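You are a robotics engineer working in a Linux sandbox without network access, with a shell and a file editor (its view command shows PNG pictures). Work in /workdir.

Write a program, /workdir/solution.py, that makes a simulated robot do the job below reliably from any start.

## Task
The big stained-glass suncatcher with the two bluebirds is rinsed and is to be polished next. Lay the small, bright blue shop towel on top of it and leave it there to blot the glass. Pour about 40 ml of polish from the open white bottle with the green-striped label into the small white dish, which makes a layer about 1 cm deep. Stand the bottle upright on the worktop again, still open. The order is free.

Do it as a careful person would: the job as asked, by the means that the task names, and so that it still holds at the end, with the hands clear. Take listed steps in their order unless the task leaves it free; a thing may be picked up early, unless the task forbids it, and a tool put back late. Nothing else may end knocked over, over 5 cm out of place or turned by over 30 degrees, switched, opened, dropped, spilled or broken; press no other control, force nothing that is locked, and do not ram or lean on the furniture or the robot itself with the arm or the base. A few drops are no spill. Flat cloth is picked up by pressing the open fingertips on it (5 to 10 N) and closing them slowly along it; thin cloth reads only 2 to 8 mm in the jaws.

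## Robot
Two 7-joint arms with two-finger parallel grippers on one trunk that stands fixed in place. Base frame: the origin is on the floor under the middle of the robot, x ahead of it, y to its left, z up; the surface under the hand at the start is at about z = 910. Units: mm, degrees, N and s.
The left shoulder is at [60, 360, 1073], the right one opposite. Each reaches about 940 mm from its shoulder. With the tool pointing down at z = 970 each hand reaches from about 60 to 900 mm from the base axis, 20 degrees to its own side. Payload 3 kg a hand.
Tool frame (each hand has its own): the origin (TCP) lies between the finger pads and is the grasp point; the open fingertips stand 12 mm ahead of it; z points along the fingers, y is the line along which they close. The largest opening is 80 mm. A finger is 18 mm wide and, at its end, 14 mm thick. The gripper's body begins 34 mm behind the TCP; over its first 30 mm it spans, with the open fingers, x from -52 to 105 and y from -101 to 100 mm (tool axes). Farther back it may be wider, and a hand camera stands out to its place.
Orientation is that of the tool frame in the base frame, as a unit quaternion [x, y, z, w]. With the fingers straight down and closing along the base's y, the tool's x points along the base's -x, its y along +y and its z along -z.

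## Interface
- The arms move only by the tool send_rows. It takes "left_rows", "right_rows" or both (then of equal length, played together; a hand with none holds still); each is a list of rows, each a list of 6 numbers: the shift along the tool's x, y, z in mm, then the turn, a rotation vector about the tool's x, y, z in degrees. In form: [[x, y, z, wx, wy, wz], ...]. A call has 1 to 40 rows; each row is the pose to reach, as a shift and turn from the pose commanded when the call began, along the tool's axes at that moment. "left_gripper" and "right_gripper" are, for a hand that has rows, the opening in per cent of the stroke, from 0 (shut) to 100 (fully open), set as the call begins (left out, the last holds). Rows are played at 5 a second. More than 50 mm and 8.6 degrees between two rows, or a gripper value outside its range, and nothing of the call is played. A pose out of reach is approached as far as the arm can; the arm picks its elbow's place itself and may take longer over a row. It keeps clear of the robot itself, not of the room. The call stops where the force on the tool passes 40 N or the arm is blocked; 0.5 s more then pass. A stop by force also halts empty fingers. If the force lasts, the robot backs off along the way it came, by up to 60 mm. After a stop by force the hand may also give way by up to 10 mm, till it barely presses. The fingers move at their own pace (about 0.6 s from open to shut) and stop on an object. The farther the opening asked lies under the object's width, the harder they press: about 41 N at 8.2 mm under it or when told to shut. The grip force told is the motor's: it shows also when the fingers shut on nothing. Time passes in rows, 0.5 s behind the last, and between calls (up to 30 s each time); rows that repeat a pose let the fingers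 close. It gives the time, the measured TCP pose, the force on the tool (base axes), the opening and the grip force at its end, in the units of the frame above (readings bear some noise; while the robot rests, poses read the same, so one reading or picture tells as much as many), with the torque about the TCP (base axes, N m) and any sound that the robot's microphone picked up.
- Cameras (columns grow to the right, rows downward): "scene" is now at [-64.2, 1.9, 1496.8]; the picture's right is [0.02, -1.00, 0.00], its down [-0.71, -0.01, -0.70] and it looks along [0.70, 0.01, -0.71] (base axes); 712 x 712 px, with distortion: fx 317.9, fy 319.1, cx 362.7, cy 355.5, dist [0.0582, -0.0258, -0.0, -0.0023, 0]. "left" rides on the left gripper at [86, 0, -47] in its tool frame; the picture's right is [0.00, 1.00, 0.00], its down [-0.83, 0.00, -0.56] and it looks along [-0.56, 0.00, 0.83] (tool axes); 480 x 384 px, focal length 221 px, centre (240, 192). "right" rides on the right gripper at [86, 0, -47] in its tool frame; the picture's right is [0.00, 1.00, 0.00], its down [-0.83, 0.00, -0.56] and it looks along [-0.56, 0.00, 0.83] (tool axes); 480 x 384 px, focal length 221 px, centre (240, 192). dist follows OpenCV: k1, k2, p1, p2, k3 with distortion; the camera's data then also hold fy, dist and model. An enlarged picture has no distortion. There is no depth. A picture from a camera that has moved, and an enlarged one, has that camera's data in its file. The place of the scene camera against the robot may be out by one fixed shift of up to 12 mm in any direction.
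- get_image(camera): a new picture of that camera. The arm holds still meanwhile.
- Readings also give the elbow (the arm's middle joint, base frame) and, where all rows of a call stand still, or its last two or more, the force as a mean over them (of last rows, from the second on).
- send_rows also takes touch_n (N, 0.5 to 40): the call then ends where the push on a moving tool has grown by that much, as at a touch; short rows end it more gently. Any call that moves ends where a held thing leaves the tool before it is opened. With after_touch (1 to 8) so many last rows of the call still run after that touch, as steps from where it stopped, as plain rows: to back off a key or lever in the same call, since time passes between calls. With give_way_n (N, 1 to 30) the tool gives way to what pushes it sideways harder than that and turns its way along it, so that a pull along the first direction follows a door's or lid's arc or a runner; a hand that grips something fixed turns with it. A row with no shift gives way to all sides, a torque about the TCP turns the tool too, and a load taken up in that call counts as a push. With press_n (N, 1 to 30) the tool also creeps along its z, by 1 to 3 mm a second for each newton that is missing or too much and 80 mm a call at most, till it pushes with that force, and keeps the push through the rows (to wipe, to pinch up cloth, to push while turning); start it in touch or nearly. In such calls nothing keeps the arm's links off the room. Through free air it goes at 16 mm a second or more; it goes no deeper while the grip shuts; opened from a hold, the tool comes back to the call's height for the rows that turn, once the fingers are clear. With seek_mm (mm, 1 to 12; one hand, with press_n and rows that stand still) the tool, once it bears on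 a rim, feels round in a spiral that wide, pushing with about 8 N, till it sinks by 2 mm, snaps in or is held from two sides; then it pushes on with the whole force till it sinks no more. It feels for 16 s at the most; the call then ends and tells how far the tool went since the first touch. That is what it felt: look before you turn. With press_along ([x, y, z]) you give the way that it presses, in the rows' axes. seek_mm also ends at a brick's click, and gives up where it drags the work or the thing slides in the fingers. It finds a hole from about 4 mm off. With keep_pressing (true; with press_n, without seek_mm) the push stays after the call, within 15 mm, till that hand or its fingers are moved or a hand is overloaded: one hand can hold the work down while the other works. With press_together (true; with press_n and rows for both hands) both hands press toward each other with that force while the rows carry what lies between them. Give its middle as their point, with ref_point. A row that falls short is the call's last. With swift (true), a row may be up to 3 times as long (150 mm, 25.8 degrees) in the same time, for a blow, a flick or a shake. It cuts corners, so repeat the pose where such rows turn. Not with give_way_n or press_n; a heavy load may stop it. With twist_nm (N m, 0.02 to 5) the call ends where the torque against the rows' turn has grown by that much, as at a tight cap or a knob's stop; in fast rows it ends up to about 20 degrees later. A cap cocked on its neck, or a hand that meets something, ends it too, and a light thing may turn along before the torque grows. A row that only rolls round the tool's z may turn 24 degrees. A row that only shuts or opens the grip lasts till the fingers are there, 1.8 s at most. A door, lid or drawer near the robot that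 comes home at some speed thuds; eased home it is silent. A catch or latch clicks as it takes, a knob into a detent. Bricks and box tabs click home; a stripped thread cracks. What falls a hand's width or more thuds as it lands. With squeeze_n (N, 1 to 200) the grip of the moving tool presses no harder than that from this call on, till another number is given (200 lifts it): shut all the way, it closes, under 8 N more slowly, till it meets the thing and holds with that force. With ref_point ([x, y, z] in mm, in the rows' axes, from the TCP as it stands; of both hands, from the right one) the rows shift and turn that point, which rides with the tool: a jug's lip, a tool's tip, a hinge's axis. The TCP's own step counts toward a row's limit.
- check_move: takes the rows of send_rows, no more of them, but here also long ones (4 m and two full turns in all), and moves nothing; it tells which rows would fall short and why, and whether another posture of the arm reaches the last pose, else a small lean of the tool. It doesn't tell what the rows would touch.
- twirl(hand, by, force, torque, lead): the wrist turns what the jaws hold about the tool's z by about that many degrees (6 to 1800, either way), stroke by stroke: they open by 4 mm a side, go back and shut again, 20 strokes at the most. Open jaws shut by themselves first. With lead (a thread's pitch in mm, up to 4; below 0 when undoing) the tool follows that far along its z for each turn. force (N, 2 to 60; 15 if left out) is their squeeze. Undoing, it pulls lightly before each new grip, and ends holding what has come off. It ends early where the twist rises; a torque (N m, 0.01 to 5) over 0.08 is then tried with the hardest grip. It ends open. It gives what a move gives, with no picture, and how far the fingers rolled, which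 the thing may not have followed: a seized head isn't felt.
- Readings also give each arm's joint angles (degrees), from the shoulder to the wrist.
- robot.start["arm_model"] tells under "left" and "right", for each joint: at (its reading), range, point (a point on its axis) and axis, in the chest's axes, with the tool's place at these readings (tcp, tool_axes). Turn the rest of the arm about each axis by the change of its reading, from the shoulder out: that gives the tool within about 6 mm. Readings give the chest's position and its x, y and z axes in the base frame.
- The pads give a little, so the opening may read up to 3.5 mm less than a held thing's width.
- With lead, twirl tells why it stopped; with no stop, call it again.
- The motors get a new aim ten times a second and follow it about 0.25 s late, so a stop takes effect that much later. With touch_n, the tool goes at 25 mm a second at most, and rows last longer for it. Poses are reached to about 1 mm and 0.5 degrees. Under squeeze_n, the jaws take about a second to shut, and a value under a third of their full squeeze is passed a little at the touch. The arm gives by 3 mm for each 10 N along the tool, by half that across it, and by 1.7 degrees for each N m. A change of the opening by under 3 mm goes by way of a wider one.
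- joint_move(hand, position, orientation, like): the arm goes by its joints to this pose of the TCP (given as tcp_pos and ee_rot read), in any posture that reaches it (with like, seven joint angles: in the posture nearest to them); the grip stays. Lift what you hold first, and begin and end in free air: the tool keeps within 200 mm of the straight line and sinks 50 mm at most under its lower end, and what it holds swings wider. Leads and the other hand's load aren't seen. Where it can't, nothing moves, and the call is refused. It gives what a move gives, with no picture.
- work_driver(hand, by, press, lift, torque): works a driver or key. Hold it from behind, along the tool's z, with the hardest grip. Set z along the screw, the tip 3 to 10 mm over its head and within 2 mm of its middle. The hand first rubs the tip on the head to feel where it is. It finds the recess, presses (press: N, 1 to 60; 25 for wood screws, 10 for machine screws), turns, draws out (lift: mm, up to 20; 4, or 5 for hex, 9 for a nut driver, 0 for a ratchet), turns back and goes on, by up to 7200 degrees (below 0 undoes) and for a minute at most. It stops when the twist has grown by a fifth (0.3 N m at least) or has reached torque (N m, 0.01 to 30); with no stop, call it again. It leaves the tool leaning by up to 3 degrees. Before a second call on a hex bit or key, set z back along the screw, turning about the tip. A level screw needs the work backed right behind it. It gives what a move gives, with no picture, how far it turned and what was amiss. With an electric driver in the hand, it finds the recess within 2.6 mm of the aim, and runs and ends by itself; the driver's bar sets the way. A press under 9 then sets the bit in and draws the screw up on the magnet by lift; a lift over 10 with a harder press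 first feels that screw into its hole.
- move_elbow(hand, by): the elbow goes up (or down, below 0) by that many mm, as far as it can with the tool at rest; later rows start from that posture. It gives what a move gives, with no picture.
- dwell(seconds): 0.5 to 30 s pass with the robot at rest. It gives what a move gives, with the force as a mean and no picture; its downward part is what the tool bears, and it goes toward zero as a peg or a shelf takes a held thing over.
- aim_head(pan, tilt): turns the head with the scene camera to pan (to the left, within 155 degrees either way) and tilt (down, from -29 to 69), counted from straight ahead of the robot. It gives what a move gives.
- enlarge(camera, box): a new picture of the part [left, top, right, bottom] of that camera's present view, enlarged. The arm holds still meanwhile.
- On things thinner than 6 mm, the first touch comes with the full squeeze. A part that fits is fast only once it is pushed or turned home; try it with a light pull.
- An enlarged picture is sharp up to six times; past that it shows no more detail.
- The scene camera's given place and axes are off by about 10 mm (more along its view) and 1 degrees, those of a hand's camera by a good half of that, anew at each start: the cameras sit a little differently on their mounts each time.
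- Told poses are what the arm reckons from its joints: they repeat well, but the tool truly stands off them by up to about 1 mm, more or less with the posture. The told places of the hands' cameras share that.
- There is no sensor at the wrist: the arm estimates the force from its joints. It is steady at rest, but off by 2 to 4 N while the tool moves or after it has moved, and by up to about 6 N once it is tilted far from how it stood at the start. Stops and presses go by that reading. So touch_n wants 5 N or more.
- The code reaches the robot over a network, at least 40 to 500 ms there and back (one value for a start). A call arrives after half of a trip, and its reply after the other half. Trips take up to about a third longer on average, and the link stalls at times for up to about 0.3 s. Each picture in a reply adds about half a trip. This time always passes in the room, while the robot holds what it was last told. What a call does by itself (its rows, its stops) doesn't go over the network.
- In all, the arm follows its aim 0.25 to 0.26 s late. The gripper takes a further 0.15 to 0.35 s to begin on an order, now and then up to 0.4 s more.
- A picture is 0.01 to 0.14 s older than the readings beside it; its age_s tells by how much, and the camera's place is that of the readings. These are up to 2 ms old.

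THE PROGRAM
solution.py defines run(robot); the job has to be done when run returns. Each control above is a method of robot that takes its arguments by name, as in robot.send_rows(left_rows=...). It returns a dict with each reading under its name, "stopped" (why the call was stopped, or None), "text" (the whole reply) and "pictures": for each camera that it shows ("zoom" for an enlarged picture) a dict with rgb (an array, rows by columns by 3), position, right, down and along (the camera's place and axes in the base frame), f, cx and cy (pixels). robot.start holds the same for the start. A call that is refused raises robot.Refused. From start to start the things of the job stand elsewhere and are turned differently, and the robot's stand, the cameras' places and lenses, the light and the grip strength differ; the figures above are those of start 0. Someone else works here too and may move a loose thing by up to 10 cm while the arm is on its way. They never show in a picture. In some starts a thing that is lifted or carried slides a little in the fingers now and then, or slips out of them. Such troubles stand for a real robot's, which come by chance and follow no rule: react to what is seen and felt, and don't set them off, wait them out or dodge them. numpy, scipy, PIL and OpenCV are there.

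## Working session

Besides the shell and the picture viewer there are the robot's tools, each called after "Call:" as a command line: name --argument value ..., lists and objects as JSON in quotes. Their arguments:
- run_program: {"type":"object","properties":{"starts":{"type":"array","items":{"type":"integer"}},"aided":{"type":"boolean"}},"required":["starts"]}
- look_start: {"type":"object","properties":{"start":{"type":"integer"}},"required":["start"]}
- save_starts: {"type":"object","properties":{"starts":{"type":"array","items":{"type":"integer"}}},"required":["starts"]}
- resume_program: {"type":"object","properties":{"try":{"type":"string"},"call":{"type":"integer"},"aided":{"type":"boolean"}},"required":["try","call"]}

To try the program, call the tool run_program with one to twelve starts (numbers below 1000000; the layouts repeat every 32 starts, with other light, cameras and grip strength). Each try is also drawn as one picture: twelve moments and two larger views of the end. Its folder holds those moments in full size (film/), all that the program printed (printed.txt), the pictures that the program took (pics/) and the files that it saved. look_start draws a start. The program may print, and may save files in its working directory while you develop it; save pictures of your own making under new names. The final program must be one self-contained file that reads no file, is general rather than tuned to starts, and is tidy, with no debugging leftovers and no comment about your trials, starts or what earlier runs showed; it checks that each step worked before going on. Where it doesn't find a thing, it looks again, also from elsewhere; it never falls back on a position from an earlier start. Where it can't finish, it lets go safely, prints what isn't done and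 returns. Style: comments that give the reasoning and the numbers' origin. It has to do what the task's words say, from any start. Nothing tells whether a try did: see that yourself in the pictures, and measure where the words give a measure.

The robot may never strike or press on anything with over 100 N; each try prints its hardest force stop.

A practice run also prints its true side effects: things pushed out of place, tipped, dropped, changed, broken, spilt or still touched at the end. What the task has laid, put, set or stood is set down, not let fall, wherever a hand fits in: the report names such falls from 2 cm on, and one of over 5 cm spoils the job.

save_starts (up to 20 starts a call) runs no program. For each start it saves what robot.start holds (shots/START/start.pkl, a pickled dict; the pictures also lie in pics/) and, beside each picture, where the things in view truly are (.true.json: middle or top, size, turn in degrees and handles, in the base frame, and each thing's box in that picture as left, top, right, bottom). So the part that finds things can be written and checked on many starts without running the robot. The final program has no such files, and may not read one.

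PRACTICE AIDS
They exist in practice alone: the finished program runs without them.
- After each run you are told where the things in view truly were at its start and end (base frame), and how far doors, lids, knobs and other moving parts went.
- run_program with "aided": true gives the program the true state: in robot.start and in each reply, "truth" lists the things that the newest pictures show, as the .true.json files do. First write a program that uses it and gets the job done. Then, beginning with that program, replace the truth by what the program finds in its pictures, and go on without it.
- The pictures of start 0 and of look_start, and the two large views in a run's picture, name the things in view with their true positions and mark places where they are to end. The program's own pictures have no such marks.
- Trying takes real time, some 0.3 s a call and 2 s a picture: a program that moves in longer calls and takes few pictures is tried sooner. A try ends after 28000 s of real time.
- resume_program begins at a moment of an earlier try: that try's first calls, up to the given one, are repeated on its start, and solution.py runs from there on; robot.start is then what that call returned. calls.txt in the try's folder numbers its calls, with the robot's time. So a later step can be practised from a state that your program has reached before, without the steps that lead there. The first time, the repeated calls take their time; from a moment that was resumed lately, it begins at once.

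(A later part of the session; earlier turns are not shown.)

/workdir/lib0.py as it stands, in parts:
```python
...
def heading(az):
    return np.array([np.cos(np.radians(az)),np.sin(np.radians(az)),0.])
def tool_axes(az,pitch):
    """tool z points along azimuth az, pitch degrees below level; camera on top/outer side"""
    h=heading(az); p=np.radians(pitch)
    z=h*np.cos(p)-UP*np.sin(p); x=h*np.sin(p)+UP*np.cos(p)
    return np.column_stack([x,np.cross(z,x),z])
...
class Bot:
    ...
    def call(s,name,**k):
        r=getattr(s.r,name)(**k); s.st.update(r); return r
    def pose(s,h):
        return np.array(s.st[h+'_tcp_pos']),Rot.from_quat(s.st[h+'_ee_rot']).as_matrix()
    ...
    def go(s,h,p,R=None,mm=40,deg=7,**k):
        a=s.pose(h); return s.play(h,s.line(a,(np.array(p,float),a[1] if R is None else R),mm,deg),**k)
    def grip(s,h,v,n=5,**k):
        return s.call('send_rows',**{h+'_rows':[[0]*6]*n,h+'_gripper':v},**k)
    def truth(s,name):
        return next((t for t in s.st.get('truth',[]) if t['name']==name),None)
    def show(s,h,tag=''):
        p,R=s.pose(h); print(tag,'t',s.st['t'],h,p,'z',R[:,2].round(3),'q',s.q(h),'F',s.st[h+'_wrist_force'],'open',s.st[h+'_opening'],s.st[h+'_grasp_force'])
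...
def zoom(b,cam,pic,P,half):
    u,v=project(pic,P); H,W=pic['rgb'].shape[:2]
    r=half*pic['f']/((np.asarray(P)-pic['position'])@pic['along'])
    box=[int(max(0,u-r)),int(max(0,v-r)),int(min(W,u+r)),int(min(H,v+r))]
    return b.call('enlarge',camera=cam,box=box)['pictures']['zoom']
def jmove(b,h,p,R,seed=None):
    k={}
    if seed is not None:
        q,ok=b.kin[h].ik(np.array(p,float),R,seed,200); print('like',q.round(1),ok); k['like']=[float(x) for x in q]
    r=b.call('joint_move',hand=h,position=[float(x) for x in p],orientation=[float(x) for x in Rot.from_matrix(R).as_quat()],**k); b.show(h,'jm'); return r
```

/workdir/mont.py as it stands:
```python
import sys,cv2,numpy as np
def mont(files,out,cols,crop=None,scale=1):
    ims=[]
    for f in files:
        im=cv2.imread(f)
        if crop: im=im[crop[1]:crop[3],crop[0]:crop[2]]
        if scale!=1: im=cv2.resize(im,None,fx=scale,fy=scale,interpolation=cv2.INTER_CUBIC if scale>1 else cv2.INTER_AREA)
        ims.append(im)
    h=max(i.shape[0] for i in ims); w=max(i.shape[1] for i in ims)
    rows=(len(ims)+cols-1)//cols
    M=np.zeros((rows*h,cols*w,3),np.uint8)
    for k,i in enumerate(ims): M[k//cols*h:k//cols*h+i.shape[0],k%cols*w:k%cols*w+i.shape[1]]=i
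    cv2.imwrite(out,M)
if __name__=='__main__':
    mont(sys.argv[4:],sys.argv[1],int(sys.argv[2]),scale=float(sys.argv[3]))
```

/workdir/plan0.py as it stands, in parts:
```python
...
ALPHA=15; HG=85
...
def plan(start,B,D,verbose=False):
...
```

View /workdir/v/a.png

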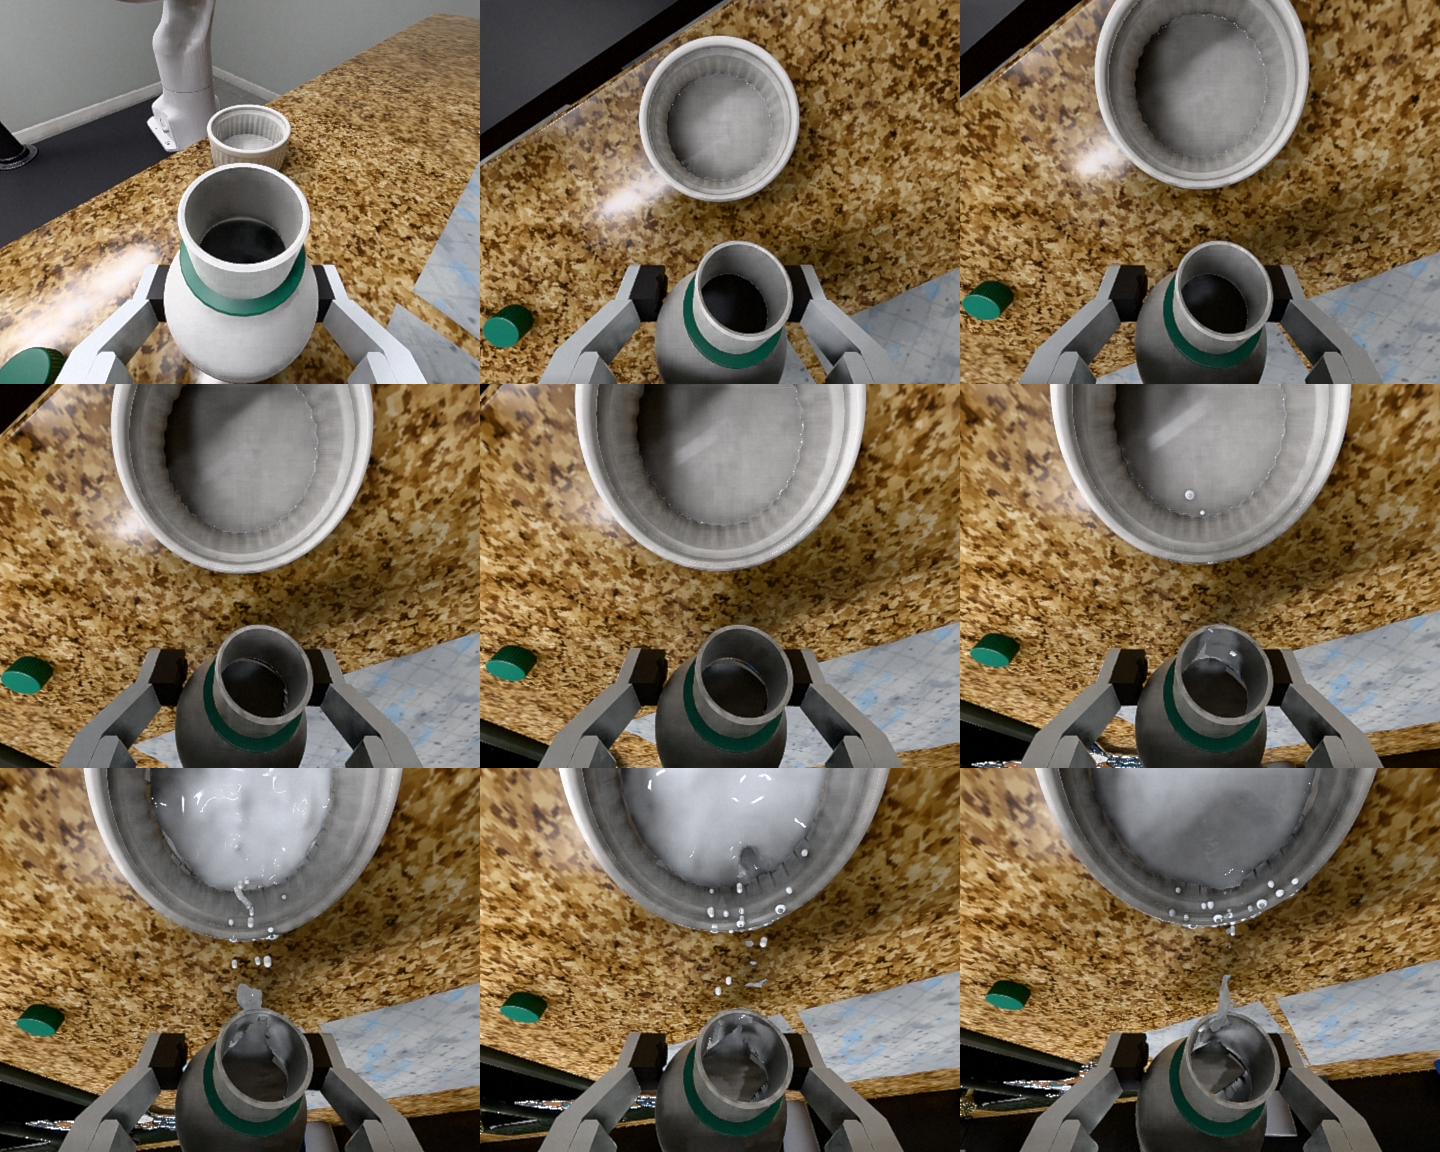

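View /workdir/v/b.png

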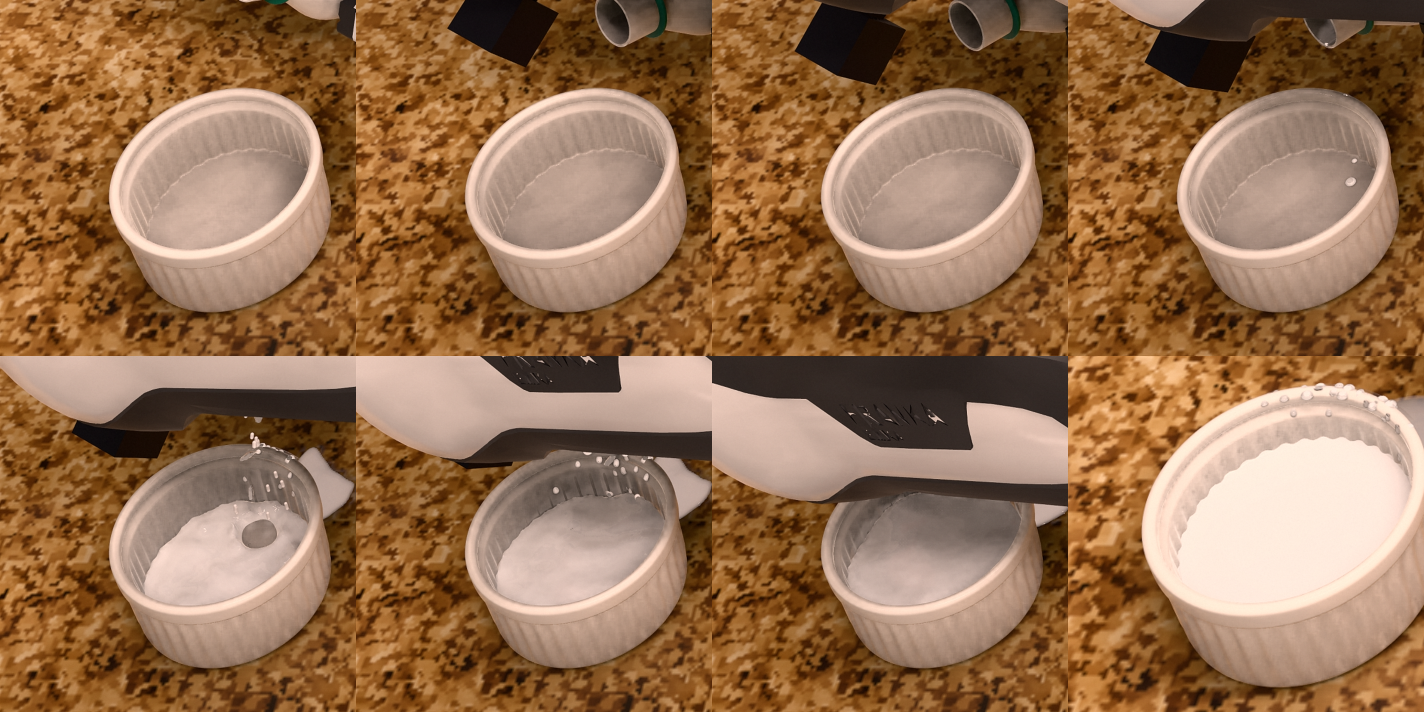

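```bash
cd /workdir; cat > exp3.py <<'E'
def run(robot):
    b=Bot(robot)
    B=np.array(b.truth('polish bottle')['centre']); D=np.array(b.truth('polish dish')['centre'])
    o=plan(robot.start,B,D)[0]
    _,h,ag,ap,_,_,q=o; oh='left' if h=='right' else 'right'; sg=1 if oh=='left' else -1
    b.go(oh,[420,sg*650,1300],tool_axes(180,90))
    R=tool_axes(ag,ALPHA); G=np.r_[B[:2],910+75]; hg=heading(ag)
    out=[]
    def tr(tag):
        t=b.truth('polish bottle'); p,R=b.pose(h)
        out.append(f"{tag} {b.st['t']} {t and ((R.T@(t['centre']-p)).round(0),t['centre'][2],t['tilt'])} {b.st[h+'_opening']} {b.st[h+'_grasp_force']} {b.st[h+'_wrist_force']}")
    jmove(b,h,G-hg*90+[0,0,100],R,q)
    b.go(h,G-hg*85+[0,0,10],R)
    b.call('get_image',camera=h); B=np.array(b.truth('polish bottle')['centre']); print('moved',B[:2]-G[:2]); G[:2]=B[:2]
    b.go(h,G-hg*85+[0,0,10],R)
    if b.go(h,G,R,mm=20)['stopped']: return
    b.grip(h,0,n=6); tr('grip')
    for z in (5,10,15,20,30,50,50,80):
        b.go(h,G+[0,0,z],R,mm=10); tr(f'lift{z}')
    b.go(h,G+[0,0,80]-hg*60,R,mm=10); tr('back')
    b.go(h,G+[0,0,80],R,mm=10); tr('fwd')
    print('\n'.join(out))
E
cat lib0.py plan0.py exp3.py > solution.py
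```

```text
(no output)
```

Call:
run_program --starts '[9,11,6]' --aided true

```text
start 9: the program ran to its end; ended at 29 s after 17 calls; force stops 0; side effects: polish bottle is still touched; picture: runs/010_start9/film.png
truly, at the start (base frame, mm): shop towel middle [911.0, -14.0, 919.0], its own corners [[841.0, 64.0, 916.0], [846.0, -98.0, 922.0], [984.0, -77.0, 937.0], [981.0, 60.0, 925.0]], 82% lying open; bluebird suncatcher middle [713.0, -232.0, 923.0], turned -88.0 degrees; polish bottle middle [493.0, 253.0, 984.0], turned -56.0 degrees; polish dish middle [467.0, 368.0, 933.0], turned -35.0 degrees; granite worktop top [630.0, 572.0, 910.0], turned -90.0 degrees; polish bottle cap middle [400.0, 0.0, 918.0], turned -90.0 degrees; stained paper towel middle [685.0, 95.0, 911.0], its own corners [[543.0, 205.0, 910.0], [549.0, -22.0, 911.0], [827.0, -15.0, 912.0], [821.0, 212.0, 911.0]], 100% lying open; fresh paper towel middle [877.0, -150.0, 1393.0], its own corners [[859.0, -37.0, 1289.0], [858.0, -263.0, 1289.0], [945.0, -263.0, 1446.0], [945.0, -37.0, 1446.0]], 42% lying open; stained paper towel middle [690.0, 332.0, 911.0], its own corners [[554.0, 449.0, 910.0], [548.0, 222.0, 910.0], [826.0, 214.0, 911.0], [832.0, 442.0, 910.0]], 100% lying open; mixer tap spout middle [752.0, -425.0, 1188.0], turned to 0.0 degrees (shut 0.0, open 60.0); heart suncatcher middle [593.0, 520.0, 912.0], turned -82.0 degrees; towel unit drawer middle [514.0, 80.0, 788.0], slid to 0.0 (shut 0.0, open 475.0)
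truly, at the end (base frame, mm): shop towel middle [911.0, -14.0, 919.0], its own corners [[841.0, 64.0, 916.0], [846.0, -98.0, 922.0], [984.0, -77.0, 937.0], [981.0, 60.0, 925.0]], 82% lying open; bluebird suncatcher middle [713.0, -232.0, 923.0], turned -88.0 degrees; polish bottle middle [493.0, 254.0, 1063.0], turned -58.0 degrees; polish dish middle [467.0, 368.0, 933.0], turned -35.0 degrees; granite worktop top [630.0, 572.0, 910.0], turned -90.0 degrees; stained paper towel middle [690.0, 332.0, 911.0], its own corners [[554.0, 449.0, 910.0], [548.0, 222.0, 910.0], [826.0, 214.0, 911.0], [832.0, 442.0, 910.0]], 100% lying open; stained paper towel middle [685.0, 95.0, 911.0], its own corners [[543.0, 205.0, 910.0], [549.0, -22.0, 911.0], [827.0, -15.0, 912.0], [821.0, 212.0, 911.0]], 100% lying open; polish bottle cap middle [400.0, 0.0, 918.0], turned -90.0 degrees; heart suncatcher middle [593.0, 520.0, 912.0], turned -82.0 degrees; towel unit drawer middle [514.0, 80.0, 788.0], slid to 0.0 (shut 0.0, open 475.0); supply unit drawer middle [514.0, 480.0, 788.0], slid to 0.0 (shut 0.0, open 475.0); star suncatcher middle [747.0, 523.0, 912.0], turned -76.0 degrees; bottle cap middle [536.0, -758.0, 939.0], turned -152.0 degrees; mixer tap spout middle [752.0, -425.0, 1188.0], turned to 0.0 degrees (shut 0.0, open 60.0); leaf suncatcher middle [619.0, 634.0, 912.0], turned -96.0 degrees
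truly, parts that move: mixer tap spout turns from 0 (shut) to 60 (open) degrees: 0 at the start, 0 to 0 on the way, 0 at the end; towel unit drawer slides from 0 (shut) to 475 (open) mm: 0 at the start, 0 to 0 on the way, 0 at the end; supply unit drawer slides from 0 (shut) to 475 (open) mm: 0 at the start, 0 to 0 on the way, 0 at the end
like [-92.3 -43.5 118.1  95.1 -21.6 110.4 -58.1] True
jm t 9.5 left [ 516.   166.4 1085. ] z [-0.246  0.935 -0.255] q [-92.5 -42.9 118.7  95.4 -22.3 110.4 -57.5] F [1.2, 1.9, 0.1] open 80.0 0.0
moved [0. 0.]
grip 16.4 (array([-1.,  0.,  1.]), 984.0, 0) 50.4 39.2 [1.5, 3.2, -1.2]
lift5 17.3 (array([-1.,  0.,  1.]), 988.0, 0) 50.4 38.5 [0.6, 2.0, -2.4]
lift10 18.2 (array([-1.,  0.,  1.]), 994.0, 0) 50.4 39.2 [1.4, 2.8, -2.5]
lift15 19.1 (array([-2., -0.,  0.]), 998.0, 0) 50.4 39.1 [1.8, 2.2, -1.9]
lift20 19.9 (array([-1., -0.,  1.]), 1004.0, 0) 50.4 38.6 [1.3, 2.4, -2.9]
lift30 20.8 (array([-2., -0.,  1.]), 1013.0, 0) 50.4 39.3 [1.2, 3.3, -2.3]
lift50 22.1 (array([-1., -0.,  0.]), 1034.0, 0) 50.4 39.0 [1.0, 1.8, -2.8]
lift50 23.0 (array([-2., -0.,  1.]), 1033.0, 0) 50.4 38.8 [0.3, 1.8, -2.4]
lift80 24.5 (array([-2.,  0.,  1.]), 1064.0, 0) 50.4 38.7 [1.2, 2.9, -1.5]
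back 26.4 (array([-1., -0.,  1.]), 1063.0, 1) 50.0 37.3 [1.2, 2.7, -1.6]
fwd 28.4 (array([-1.,  0.,  1.]), 1063.0, 0) 50.0 37.8 [0.9, 2.3, -1.7]

start 11: the program ran to its end; ended at 28 s after 17 calls; force stops 0; side effects: polish bottle is still touched; picture: runs/010_start11/film.png
truly, at the start (base frame, mm): shop towel middle [911.0, -14.0, 919.0], its own corners [[841.0, 64.0, 916.0], [846.0, -98.0, 922.0], [984.0, -77.0, 937.0], [981.0, 60.0, 925.0]], 82% lying open; bluebird suncatcher middle [713.0, -232.0, 923.0], turned -88.0 degrees; polish bottle middle [455.0, 115.0, 984.0], turned 114.0 degrees; polish dish middle [389.0, 241.0, 933.0], turned -98.0 degrees; granite worktop top [630.0, 572.0, 910.0], turned -90.0 degrees; polish bottle cap middle [400.0, 0.0, 918.0], turned -90.0 degrees; mixer tap spout middle [752.0, -425.0, 1188.0], turned to 0.0 degrees (shut 0.0, open 60.0); stained paper towel middle [690.0, 332.0, 911.0], its own corners [[554.0, 449.0, 910.0], [548.0, 222.0, 910.0], [826.0, 214.0, 911.0], [832.0, 442.0, 910.0]], 100% lying open; patina bottle cap middle [898.0, 250.0, 1053.0], turned -100.0 degrees; fresh paper towel middle [877.0, -150.0, 1393.0], its own corners [[859.0, -37.0, 1289.0], [858.0, -263.0, 1289.0], [945.0, -263.0, 1446.0], [945.0, -37.0, 1446.0]], 42% lying open; diamond suncatcher middle [973.0, 280.0, 1434.0], turned -90.0 degrees; stained paper towel middle [685.0, 95.0, 911.0], its own corners [[543.0, 205.0, 910.0], [549.0, -22.0, 911.0], [827.0, -15.0, 912.0], [821.0, 212.0, 911.0]], 100% lying open; heart suncatcher middle [593.0, 520.0, 912.0], turned -82.0 degrees; patina bottle middle [898.0, 250.0, 984.0], turned -100.0 degrees; star suncatcher middle [747.0, 523.0, 912.0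], turned -76.0 degrees
truly, at the end (base frame, mm): shop towel middle [911.0, -14.0, 919.0], its own corners [[841.0, 64.0, 916.0], [846.0, -98.0, 922.0], [984.0, -77.0, 937.0], [981.0, 60.0, 925.0]], 82% lying open; bluebird suncatcher middle [713.0, -232.0, 923.0], turned -88.0 degrees; polish bottle middle [455.0, 115.0, 1053.0], turned 111.0 degrees; polish dish middle [389.0, 241.0, 933.0], turned -98.0 degrees; granite worktop top [630.0, 572.0, 910.0], turned -90.0 degrees; polish bottle cap middle [400.0, 0.0, 918.0], turned -90.0 degrees; stained paper towel middle [685.0, 95.0, 911.0], its own corners [[543.0, 205.0, 910.0], [549.0, -22.0, 911.0], [827.0, -15.0, 912.0], [821.0, 212.0, 911.0]], 100% lying open; towel unit drawer middle [514.0, 80.0, 788.0], slid to 0.0 (shut 0.0, open 475.0); stained paper towel middle [690.0, 332.0, 911.0], its own corners [[554.0, 449.0, 910.0], [548.0, 222.0, 910.0], [826.0, 214.0, 911.0], [832.0, 442.0, 910.0]], 100% lying open; leaf suncatcher middle [619.0, 634.0, 912.0], turned -96.0 degrees; heart suncatcher middle [593.0, 520.0, 912.0], turned -82.0 degrees
truly, parts that move: mixer tap spout turns from 0 (shut) to 60 (open) degrees: 0 at the start, 0 to 0 on the way, 0 at the end; towel unit drawer slides from 0 (shut) to 475 (open) mm: 0 at the start, 0 to 0 on the way, 0 at the end; supply unit drawer slides from 0 (shut) to 475 (open) mm: 0 at the start, 0 to 0 on the way, 0 at the end
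like [ 34.   42.5 -15.   70.2  67.8 119.8  54.1] True
jm t 6.8 right [ 532.9   70.3 1084.9] z [-0.836  0.483 -0.261] q [ 33.8  42.4 -14.6  70.2  67.6 119.6  54.1] F [0.4, 3.6, 1.4] open 80.1 0.2
moved [0. 0.]
grip 14.0 (array([-1., -0.,  0.]), 984.0, 0) 51.0 28.2 [1.0, 4.2, 2.5]
lift5 15.0 (array([-0.,  0.,  0.]), 989.0, 0) 51.0 28.1 [0.8, 3.3, -0.7]
lift10 16.0 (array([-12.,   1.,   3.]), 984.0, 1) 52.2 0.1 [0.6, 4.2, 0.8]
lift15 17.6 (array([-11.,  -0.,   3.]), 987.0, 1) 50.7 27.9 [0.6, 3.9, 0.3]
lift20 18.6 (array([-11.,   0.,   3.]), 994.0, 1) 50.7 28.2 [0.3, 3.6, -0.1]
lift30 19.7 (array([-12.,  -0.,   3.]), 1003.0, 1) 50.7 27.7 [2.2, 3.8, 0.3]
lift50 21.0 (array([-11.,   0.,   3.]), 1023.0, 1) 50.7 27.5 [0.3, 4.6, -0.3]
lift50 22.1 (array([-11.,   0.,   3.]), 1023.0, 1) 50.7 28.2 [0.4, 4.8, -0.1]
lift80 23.7 (array([-12.,   0.,   3.]), 1054.0, 1) 50.7 27.5 [-0.7, 3.9, 0.1]
back 25.7 (array([-11.,   0.,   3.]), 1053.0, 1) 50.7 27.6 [-0.8, 4.5, -0.5]
fwd 27.9 (array([-11.,   0.,   3.]), 1053.0, 1) 50.7 27.8 [1.3, 4.1, 0.2]

start 6: the program ran to its end; ended at 28 s after 17 calls; force stops 0; side effects: polish bottle is still touched; picture: runs/010_start6/film.png
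truly, at the start (base frame, mm): shop towel middle [911.0, -14.0, 919.0], its own corners [[841.0, 64.0, 916.0], [846.0, -98.0, 922.0], [984.0, -76.0, 937.0], [981.0, 60.0, 925.0]], 82% lying open; bluebird suncatcher middle [713.0, -232.0, 923.0], turned -88.0 degrees; polish bottle middle [471.0, 107.0, 984.0], turned 137.0 degrees; polish dish middle [348.0, 244.0, 933.0], turned -37.0 degrees; granite worktop top [629.0, 573.0, 910.0], turned -90.0 degrees; polish bottle cap middle [400.0, 0.0, 918.0], turned -90.0 degrees; stained paper towel middle [685.0, 95.0, 911.0], its own corners [[543.0, 205.0, 910.0], [549.0, -22.0, 911.0], [827.0, -15.0, 912.0], [821.0, 212.0, 911.0]], 100% lying open; stained paper towel middle [690.0, 332.0, 911.0], its own corners [[554.0, 450.0, 910.0], [548.0, 222.0, 910.0], [826.0, 214.0, 911.0], [832.0, 442.0, 910.0]], 100% lying open; mixer tap spout middle [752.0, -425.0, 1188.0], turned to 0.0 degrees (shut 0.0, open 60.0); fresh paper towel middle [877.0, -150.0, 1393.0], its own corners [[859.0, -37.0, 1289.0], [858.0, -263.0, 1289.0], [945.0, -263.0, 1446.0], [945.0, -37.0, 1446.0]], 42% lying open; heart suncatcher middle [593.0, 520.0, 912.0], turned -82.0 degrees; towel unit drawer middle [514.0, 80.0, 788.0], slid to 0.0 (shut 0.0, open 475.0)
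truly, at the end (base frame, mm): shop towel middle [911.0, -14.0, 919.0], its own corners [[841.0, 64.0, 916.0], [846.0, -98.0, 922.0], [984.0, -76.0, 937.0], [981.0, 60.0, 925.0]], 82% lying open; bluebird suncatcher middle [713.0, -232.0, 923.0], turned -88.0 degrees; polish bottle middle [471.0, 107.0, 1064.0], turned 137.0 degrees; polish dish middle [348.0, 244.0, 933.0], turned -37.0 degrees; granite worktop top [629.0, 573.0, 910.0], turned -90.0 degrees; polish bottle cap middle [400.0, 0.0, 918.0], turned -90.0 degrees; stained paper towel middle [685.0, 95.0, 911.0], its own corners [[543.0, 205.0, 910.0], [549.0, -22.0, 911.0], [827.0, -15.0, 912.0], [821.0, 212.0, 911.0]], 100% lying open; towel unit drawer middle [514.0, 80.0, 788.0], slid to 0.0 (shut 0.0, open 475.0); stained paper towel middle [690.0, 332.0, 911.0], its own corners [[554.0, 450.0, 910.0], [548.0, 222.0, 910.0], [826.0, 214.0, 911.0], [832.0, 442.0, 910.0]], 100% lying open; leaf suncatcher middle [619.0, 635.0, 912.0], turned -96.0 degrees; heart suncatcher middle [593.0, 520.0, 912.0], turned -82.0 degrees
truly, parts that move: mixer tap spout turns from 0 (shut) to 60 (open) degrees: 0 at the start, 0 to 0 on the way, 0 at the end; towel unit drawer slides from 0 (shut) to 475 (open) mm: 0 at the start, 0 to 0 on the way, 0 at the end; supply unit drawer slides from 0 (shut) to 475 (open) mm: 0 at the start, 0 to 0 on the way, 0 at the end
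like [ 38.9  30.7 -22.1  90.7  72.9 108.6  51.9] True
jm t 7.2 right [ 534.6   43.4 1084.6] z [-0.682  0.684 -0.258] q [ 38.5  30.6 -21.6  90.8  72.8 108.3  52.1] F [-0.7, 0.6, 1.6] open 80.1 0.0
moved [0. 0.]
grip 14.3 (array([-1., -0., -0.]), 984.0, 0) 51.5 21.4 [-0.5, 0.2, 0.9]
lift5 15.4 (array([-2.,  0., -0.]), 988.0, 0) 51.5 21.0 [0.4, -0.2, -2.0]
lift10 16.4 (array([-1., -0., -0.]), 995.0, 0) 51.5 21.4 [0.2, 0.9, -3.2]
lift15 17.4 (array([-1., -1., -0.]), 999.0, 1) 51.5 21.1 [-0.5, -0.5, -3.6]
lift20 18.4 (array([-2.,  0., -0.]), 1003.0, 0) 51.5 20.9 [0.7, 2.2, 0.2]
lift30 19.7 (array([-1.,  0., -0.]), 1014.0, 0) 51.5 20.9 [0.5, 0.5, -0.7]
lift50 20.9 (array([-1.,  1., -0.]), 1034.0, 0) 51.5 21.1 [1.1, 1.3, -2.7]
lift50 21.9 (array([-2.,  0., -1.]), 1033.0, 0) 51.5 20.3 [0.6, 1.9, -1.1]
lift80 23.6 (array([-2.,  0., -1.]), 1064.0, 0) 51.5 21.1 [0.2, 1.6, -1.7]
back 25.8 (array([-1.,  0., -0.]), 1064.0, 0) 51.5 20.9 [0.5, 3.1, -0.1]
fwd 28.1 (array([-2., -0., -0.]), 1064.0, 0) 51.5 21.3 [0.7, -0.6, -0.9]
```

```bash
cd /workdir; cat > exp4.py <<'E'
def run(robot):
    b=Bot(robot); h='right'
    T=b.truth('shop towel'); S=np.array(b.truth('bluebird suncatcher')['centre']); C=np.array(T['centre'])
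    sc=robot.start['pictures']['scene']
    def tr(tag):
        t=b.truth('shop towel'); print(tag,b.st['t'],b.st[h+'_tcp_pos'],b.st[h+'_opening'],b.st[h+'_wrist_force'],t and (t['centre'],np.array(t['own_corners']).astype(int).tolist(),t['lies_open']))
    def pics():
        b.call('get_image',camera=h); zoom(b,'left',pl,b.pose(h)[0]-[0,0,30],150)
    b.go('left',[520,250,1150],tool_axes(130,110))
    pl=b.call('get_image',camera='left')['pictures']['left']
    R=tool_axes(0,62)
    jmove(b,h,S+[-50,0,220],R,[20,30,0,80,0,80,-160])
    b.call('get_image',camera=h)
    G=np.array([C[0]-68+20,C[1]-20,910+15.])
    b.go(h,G+[-50,0,130],R); b.show(h); pics()
    b.go(h,G+[0,0,30],R,grip=55); b.show(h); pics()
    r=b.go(h,G+[0,0,-6],R,mm=3,touch_n=6); tr('touch'); pics()
    b.grip(h,0,n=8); tr('shut'); pics()
    b.go(h,G+[-5,0,40],R,mm=10); tr('up40'); pics()
    b.go(h,G+[-30,0,100],R,mm=10); tr('up100'); pics()
    b.go(h,G+[-60,0,170],R,mm=10); tr('up170'); pics()
    b.go(h,S+[20,0,170],R,mm=15); tr('over'); pics()
E
cat lib0.py plan0.py exp4.py > solution.py
```

```text
(no output)
```

Call:
run_program --starts '[9]' --aided true

```text
start 9: the program ran to its end; ended at 33 s after 28 calls; force stops 0; side effects: shop towel is still touched; picture: runs/011_start9/film.png
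truly, at the start (base frame, mm): shop towel middle [911.0, -14.0, 919.0], its own corners [[841.0, 64.0, 916.0], [846.0, -98.0, 922.0], [984.0, -77.0, 937.0], [981.0, 60.0, 925.0]], 82% lying open; bluebird suncatcher middle [713.0, -232.0, 923.0], turned -88.0 degrees; polish bottle middle [493.0, 253.0, 984.0], turned -56.0 degrees; polish dish middle [467.0, 368.0, 933.0], turned -35.0 degrees; granite worktop top [630.0, 572.0, 910.0], turned -90.0 degrees; polish bottle cap middle [400.0, 0.0, 918.0], turned -90.0 degrees; stained paper towel middle [685.0, 95.0, 911.0], its own corners [[543.0, 205.0, 910.0], [549.0, -22.0, 911.0], [827.0, -15.0, 912.0], [821.0, 212.0, 911.0]], 100% lying open; fresh paper towel middle [877.0, -150.0, 1393.0], its own corners [[859.0, -37.0, 1289.0], [858.0, -263.0, 1289.0], [945.0, -263.0, 1446.0], [945.0, -37.0, 1446.0]], 42% lying open; stained paper towel middle [690.0, 332.0, 911.0], its own corners [[554.0, 449.0, 910.0], [548.0, 222.0, 910.0], [826.0, 214.0, 911.0], [832.0, 442.0, 910.0]], 100% lying open; mixer tap spout middle [752.0, -425.0, 1188.0], turned to 0.0 degrees (shut 0.0, open 60.0); heart suncatcher middle [593.0, 520.0, 912.0], turned -82.0 degrees; towel unit drawer middle [514.0, 80.0, 788.0], slid to 0.0 (shut 0.0, open 475.0)
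truly, at the end (base frame, mm): shop towel middle [778.0, -222.0, 1058.0], its own corners [[703.0, -194.0, 1003.0], [717.0, -270.0, 1049.0], [856.0, -262.0, 1064.0], [843.0, -184.0, 1002.0]], 44% lying open; bluebird suncatcher middle [713.0, -232.0, 923.0], turned -88.0 degrees; polish bottle middle [493.0, 253.0, 984.0], turned -56.0 degrees; polish dish middle [467.0, 368.0, 933.0], turned -35.0 degrees; granite worktop top [630.0, 572.0, 910.0], turned -90.0 degrees; mixer tap spout middle [752.0, -425.0, 1188.0], turned to 0.0 degrees (shut 0.0, open 60.0); tap lever middle [840.0, -485.0, 989.0], turned to 0.0 degrees (shut 0.0, open 40.0); stained paper towel middle [690.0, 332.0, 911.0], its own corners [[554.0, 449.0, 910.0], [548.0, 222.0, 910.0], [826.0, 214.0, 911.0], [832.0, 442.0, 910.0]], 100% lying open; stained paper towel middle [685.0, 95.0, 911.0], its own corners [[543.0, 205.0, 910.0], [549.0, -22.0, 911.0], [827.0, -15.0, 912.0], [821.0, 212.0, 911.0]], 100% lying open; fresh paper towel middle [877.0, -150.0, 1393.0], its own corners [[859.0, -37.0, 1289.0], [858.0, -263.0, 1289.0], [945.0, -263.0, 1446.0], [945.0, -37.0, 1446.0]], 42% lying open; polish bottle cap middle [400.0, 0.0, 918.0], turned -90.0 degrees; heart suncatcher middle [593.0, 520.0, 912.0], turned -82.0 degrees; towel unit drawer middle [514.0, 80.0, 788.0], slid to 0.0 (shut 0.0, open 475.0); brush pot middle [940.0, 102.0, 960.0], turned -90.0 degrees; star suncatcher middle [747.0, 523.0, 912.0], turned -76.0 degrees; supply unit drawer middle [514.0, 480.0, 788.0], slid to 0.0 (shut 0.0, open 475.0)
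truly, parts that move: mixer tap spout turns from 0 (shut) to 60 (open) degrees: 0 at the start, 0 to 0 on the way, 0 at the end; towel unit drawer slides from 0 (shut) to 475 (open) mm: 0 at the start, 0 to 0 on the way, 0 at the end; supply unit drawer slides from 0 (shut) to 475 (open) mm: 0 at the start, 0 to 0 on the way, 0 at the end; tap lever turns from 0 (shut) to 40 (open) degrees: 0 at the start, 0 to 0 on the way, 0 at the end
like [  17.5   -3.1   -4.6  120.8  -10.8   35.3 -159.9] True
jm t 7.9 right [ 663.  -232.  1142.9] z [ 0.473  0.001 -0.881] q [  14.4   -3.1   -1.6  121.   -10.5   34.9 -159.9] F [2.3, 1.0, 0.0] open 80.0 0.0
 t 10.3 right [ 811.9  -34.4 1054.4] z [ 0.466  0.    -0.885] q [  25.4   39.5   -0.6   71.5  -15.8   44.7 -146.1] F [2.0, 0.9, 0.1] open 80.0 0.0
 t 12.4 right [863.4 -33.8 954.8] z [ 0.468 -0.002 -0.884] q [ 2.360e+01  5.810e+01 -1.000e-01  5.380e+01 -1.580e+01  4.330e+01
 -1.473e+02] F [2.1, 0.6, 0.5] open 44.0 0.0
STOP stopped in row 12 (right hand): the force on the tool changed by as much as was asked; the commanded pose now lies on the row's line, as far along as the tool got
touch 16.2 [863.5, -33.4, 926.5] 44.0 [1.4, 0.3, 0.7] ([912.0, -16.0, 919.0], [[843, 62, 937], [845, -97, 925], [984, -85, 935], [983, 56, 931]], 0.81)
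shut 20.9 [862.5, -33.8, 926.7] 1.8 [1.4, 1.1, 0.1] ([907.0, -15.0, 919.0], [[829, 46, 930], [843, -78, 923], [982, -78, 910], [968, 59, 926]], 0.7)
up40 23.0 [858.4, -34.5, 964.3] 1.8 [1.4, 1.5, -1.1] ([902.0, -15.0, 938.0], [[821, 33, 911], [842, -72, 920], [981, -65, 934], [959, 56, 918]], 0.63)
up100 25.7 [833.5, -33.4, 1024.6] 1.8 [1.9, 0.9, -1.6] ([878.0, -23.0, 989.0], [[803, 6, 935], [817, -71, 980], [956, -64, 995], [942, 16, 934]], 0.45)
up170 28.5 [802.4, -34.2, 1095.0] 1.8 [1.8, 0.8, -0.6] ([848.0, -24.0, 1060.0], [[773, 5, 1006], [786, -72, 1051], [925, -66, 1067], [912, 15, 1006]], 0.45)
over 32.6 [733.5, -232.0, 1093.1] 1.8 [2.6, 0.8, -1.2] ([779.0, -223.0, 1057.0], [[704, -196, 1002], [717, -269, 1048], [856, -262, 1063], [844, -189, 1001]], 0.41)
```

```bash
cd /workdir; python3 -c "
from mont import mont
import glob
r=sorted(glob.glob('runs/011_start9/pics/*_right.png')); z=sorted(glob.glob('runs/011_start9/pics/*_zoom.png'))
print(len(r),len(z))
mont([r[i] for i in (1,2,3,4,5,9)]+[z[i] for i in (3,5,7)],'v/a.png',3)
"
```

```text
10 8
```

View /workdir/v/a.png

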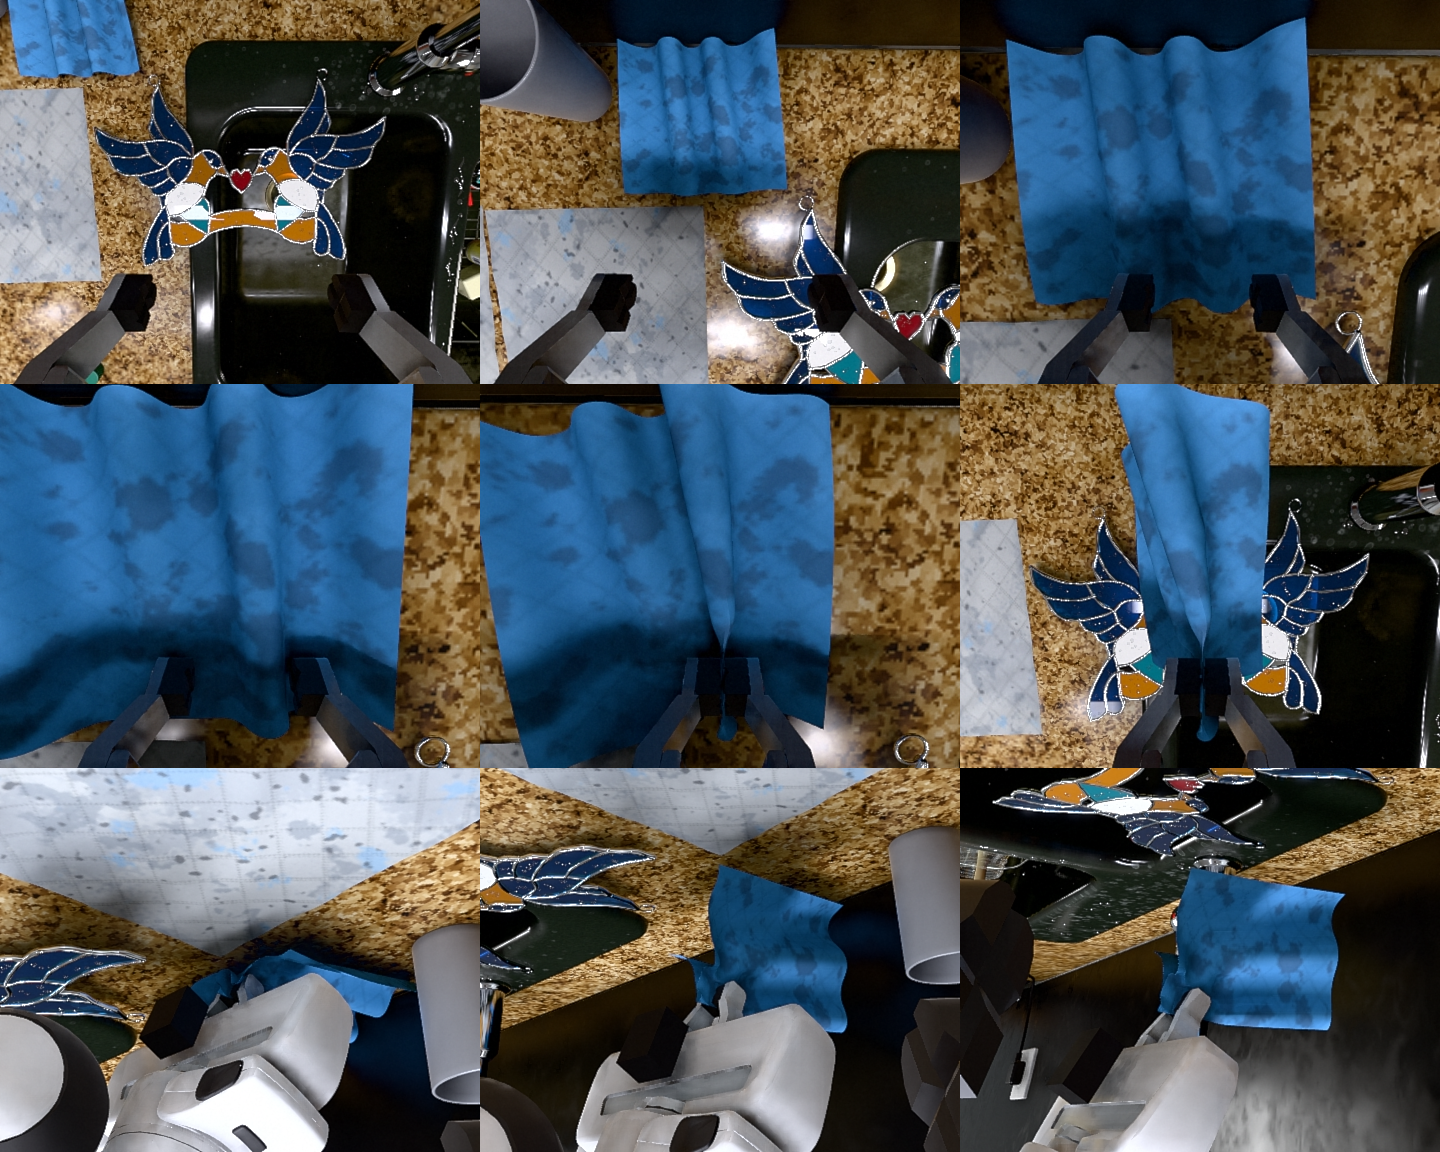

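```bash
cd /workdir; cat > exp5.py <<'E'
def run(robot):
    b=Bot(robot); h='right'
    S=np.array([708,-232,925.])
    def tr(tag):
        t=b.truth('shop towel'); s=b.truth('bluebird suncatcher'); print(tag,b.st['t'],b.st[h+'_tcp_pos'],b.st[h+'_opening'],b.st[h+'_wrist_force'],t and (t['centre'],np.array(t['own_corners']).astype(int).tolist(),t['lies_open']),s and (s['centre'],s['tilt']))
    def pics():
        b.call('get_image',camera=h); b.call('enlarge',camera='scene',box=[365,225,515,375])
    R=tool_axes(0,62); x=-52
    b.go(h,S+[x,35,110],R,mm=15); tr('a')
    b.go(h,S+[x,30,85],R,mm=8); tr('b'); pics()
    b.go(h,S+[x,-5,65],R,mm=8); tr('c')
    b.go(h,S+[x,-35,50],R,mm=8); tr('d'); pics()
    b.go(h,S+[x,-20,22],R,mm=5,touch_n=5); tr('e'); pics()
    b.grip(h,45,n=6); tr('open'); pics()
    b.go(h,S+[x-25,-20,70],R,mm=8); tr('up')
    b.go(h,S+[x-25,-20,200],R,mm=30); tr('up'); pics()
E
cat lib0.py plan0.py exp5.py > solution.py; tail -3 runs/011_start9/calls.txt
```

```text
26 32.6 s send_rows
27 32.8 s get_image
28 33.1 s enlarge
```

Call:
resume_program --try "runs/011_start9" --call 26 --aided true

```text
start 9: the program ran to its end; ended at 51 s after 18 calls; force stops 0; side effects: none; picture: runs/012_start9/film.png
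truly, at the start (base frame, mm): shop towel middle [911.0, -14.0, 919.0], its own corners [[841.0, 64.0, 916.0], [846.0, -98.0, 922.0], [984.0, -77.0, 937.0], [981.0, 60.0, 925.0]], 82% lying open; bluebird suncatcher middle [713.0, -232.0, 923.0], turned -88.0 degrees; polish bottle middle [493.0, 253.0, 984.0], turned -56.0 degrees; polish dish middle [467.0, 368.0, 933.0], turned -35.0 degrees; granite worktop top [630.0, 572.0, 910.0], turned -90.0 degrees; polish bottle cap middle [400.0, 0.0, 918.0], turned -90.0 degrees; stained paper towel middle [685.0, 95.0, 911.0], its own corners [[543.0, 205.0, 910.0], [549.0, -22.0, 911.0], [827.0, -15.0, 912.0], [821.0, 212.0, 911.0]], 100% lying open; fresh paper towel middle [877.0, -150.0, 1393.0], its own corners [[859.0, -37.0, 1289.0], [858.0, -263.0, 1289.0], [945.0, -263.0, 1446.0], [945.0, -37.0, 1446.0]], 42% lying open; stained paper towel middle [690.0, 332.0, 911.0], its own corners [[554.0, 449.0, 910.0], [548.0, 222.0, 910.0], [826.0, 214.0, 911.0], [832.0, 442.0, 910.0]], 100% lying open; mixer tap spout middle [752.0, -425.0, 1188.0], turned to 0.0 degrees (shut 0.0, open 60.0); heart suncatcher middle [593.0, 520.0, 912.0], turned -82.0 degrees; towel unit drawer middle [514.0, 80.0, 788.0], slid to 0.0 (shut 0.0, open 475.0)
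truly, at the end (base frame, mm): shop towel middle [699.0, -230.0, 933.0], its own corners [[617.0, -172.0, 943.0], [637.0, -300.0, 935.0], [777.0, -296.0, 926.0], [755.0, -150.0, 945.0]], 76% lying open; bluebird suncatcher middle [713.0, -232.0, 923.0], turned -88.0 degrees; polish bottle middle [493.0, 253.0, 984.0], turned -56.0 degrees; polish dish middle [467.0, 368.0, 933.0], turned -35.0 degrees; granite worktop top [630.0, 572.0, 910.0], turned -90.0 degrees; mixer tap spout middle [752.0, -425.0, 1188.0], turned to 0.0 degrees (shut 0.0, open 60.0); stained paper towel middle [690.0, 332.0, 911.0], its own corners [[554.0, 449.0, 910.0], [548.0, 222.0, 910.0], [826.0, 214.0, 911.0], [832.0, 442.0, 910.0]], 100% lying open; stained paper towel middle [685.0, 95.0, 911.0], its own corners [[543.0, 205.0, 910.0], [549.0, -22.0, 911.0], [827.0, -15.0, 912.0], [821.0, 212.0, 911.0]], 100% lying open; tap lever middle [840.0, -485.0, 989.0], turned to 0.0 degrees (shut 0.0, open 40.0); polish bottle cap middle [400.0, 0.0, 918.0], turned -90.0 degrees; heart suncatcher middle [593.0, 520.0, 912.0], turned -82.0 degrees; fresh paper towel middle [877.0, -150.0, 1393.0], its own corners [[859.0, -37.0, 1289.0], [858.0, -263.0, 1289.0], [945.0, -263.0, 1446.0], [945.0, -37.0, 1446.0]], 42% lying open; towel unit drawer middle [514.0, 80.0, 788.0], slid to 0.0 (shut 0.0, open 475.0); star suncatcher middle [747.0, 523.0, 912.0], turned -76.0 degrees; supply unit drawer middle [514.0, 480.0, 788.0], slid to 0.0 (shut 0.0, open 475.0); patina bottle cap middle [935.0, 315.0, 1053.0], turned -100.0 degrees
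truly, parts that move: mixer tap spout turns from 0 (shut) to 60 (open) degrees: 0 at the start, 0 to 0 on the way, 0 at the end; towel unit drawer slides from 0 (shut) to 475 (open) mm: 0 at the start, 0 to 0 on the way, 0 at the end; supply unit drawer slides from 0 (shut) to 475 (open) mm: 0 at the start, 0 to 0 on the way, 0 at the end; tap lever turns from 0 (shut) to 40 (open) degrees: 0 at the start, 0 to 0 on the way, 0 at the end
a 34.7 [655.3, -197.5, 1035.8] 1.8 [2.1, 0.6, -0.5] ([700.0, -187.0, 1000.0], [[625, -158, 946], [639, -235, 992], [778, -228, 1008], [764, -149, 945]], 0.44) ([713.0, -232.0, 923.0], 0)
b 36.2 [656.3, -202.2, 1009.8] 1.8 [2.0, 0.9, -0.4] ([702.0, -191.0, 975.0], [[626, -156, 925], [640, -240, 965], [779, -233, 982], [766, -149, 925]], 0.47) ([713.0, -232.0, 923.0], 0)
c 38.7 [655.5, -237.3, 990.2] 1.8 [1.8, 1.6, -0.6] ([699.0, -221.0, 960.0], [[620, -179, 925], [639, -275, 946], [778, -268, 962], [758, -156, 929]], 0.58) ([713.0, -232.0, 923.0], 0)
d 40.4 [656.1, -267.1, 974.2] 1.8 [2.8, 1.5, -0.5] ([699.0, -246.0, 949.0], [[617, -200, 924], [640, -304, 930], [778, -298, 945], [753, -169, 933]], 0.66) ([713.0, -232.0, 923.0], 0)
e 43.0 [656.3, -251.3, 947.0] 1.8 [2.0, 1.1, -0.5] ([699.0, -231.0, 935.0], [[619, -173, 942], [638, -294, 939], [776, -289, 923], [757, -153, 942]], 0.71) ([713.0, -232.0, 923.0], 0)
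open 46.1 [656.2, -251.4, 947.1] 35.8 [1.8, 0.5, -1.2] ([699.0, -230.0, 933.0], [[617, -172, 943], [637, -300, 935], [777, -296, 926], [755, -150, 945]], 0.76) ([713.0, -232.0, 923.0], 0)
up 48.9 [630.5, -251.9, 995.4] 35.8 [1.4, 1.7, -0.9] ([699.0, -230.0, 933.0], [[617, -172, 943], [637, -300, 935], [777, -296, 926], [755, -150, 945]], 0.76) ([713.0, -232.0, 923.0], 0)
up 50.6 [631.6, -251.5, 1125.7] 35.8 [3.0, 0.5, -0.8] ([699.0, -230.0, 933.0], [[617, -172, 943], [637, -300, 935], [777, -296, 926], [755, -150, 945]], 0.76) ([713.0, -232.0, 923.0], 0)
```

```bash
cd /workdir; python3 -c "
from mont import mont
import glob,cv2
r=sorted(glob.glob('runs/012_start9/pics/*_right.png')); z=sorted(glob.glob('runs/012_start9/pics/*_zoom.png'))
mont([r[i] for i in (2,3,4)],'v/a.png',3)
mont([z[i] for i in (2,3,4)],'v/b.png',3,scale=480/712)
cv2.imwrite('v/a.png',cv2.vconcat([cv2.imread('v/a.png'),cv2.imread('v/b.png')]))
"
```

```text
(no output)
```

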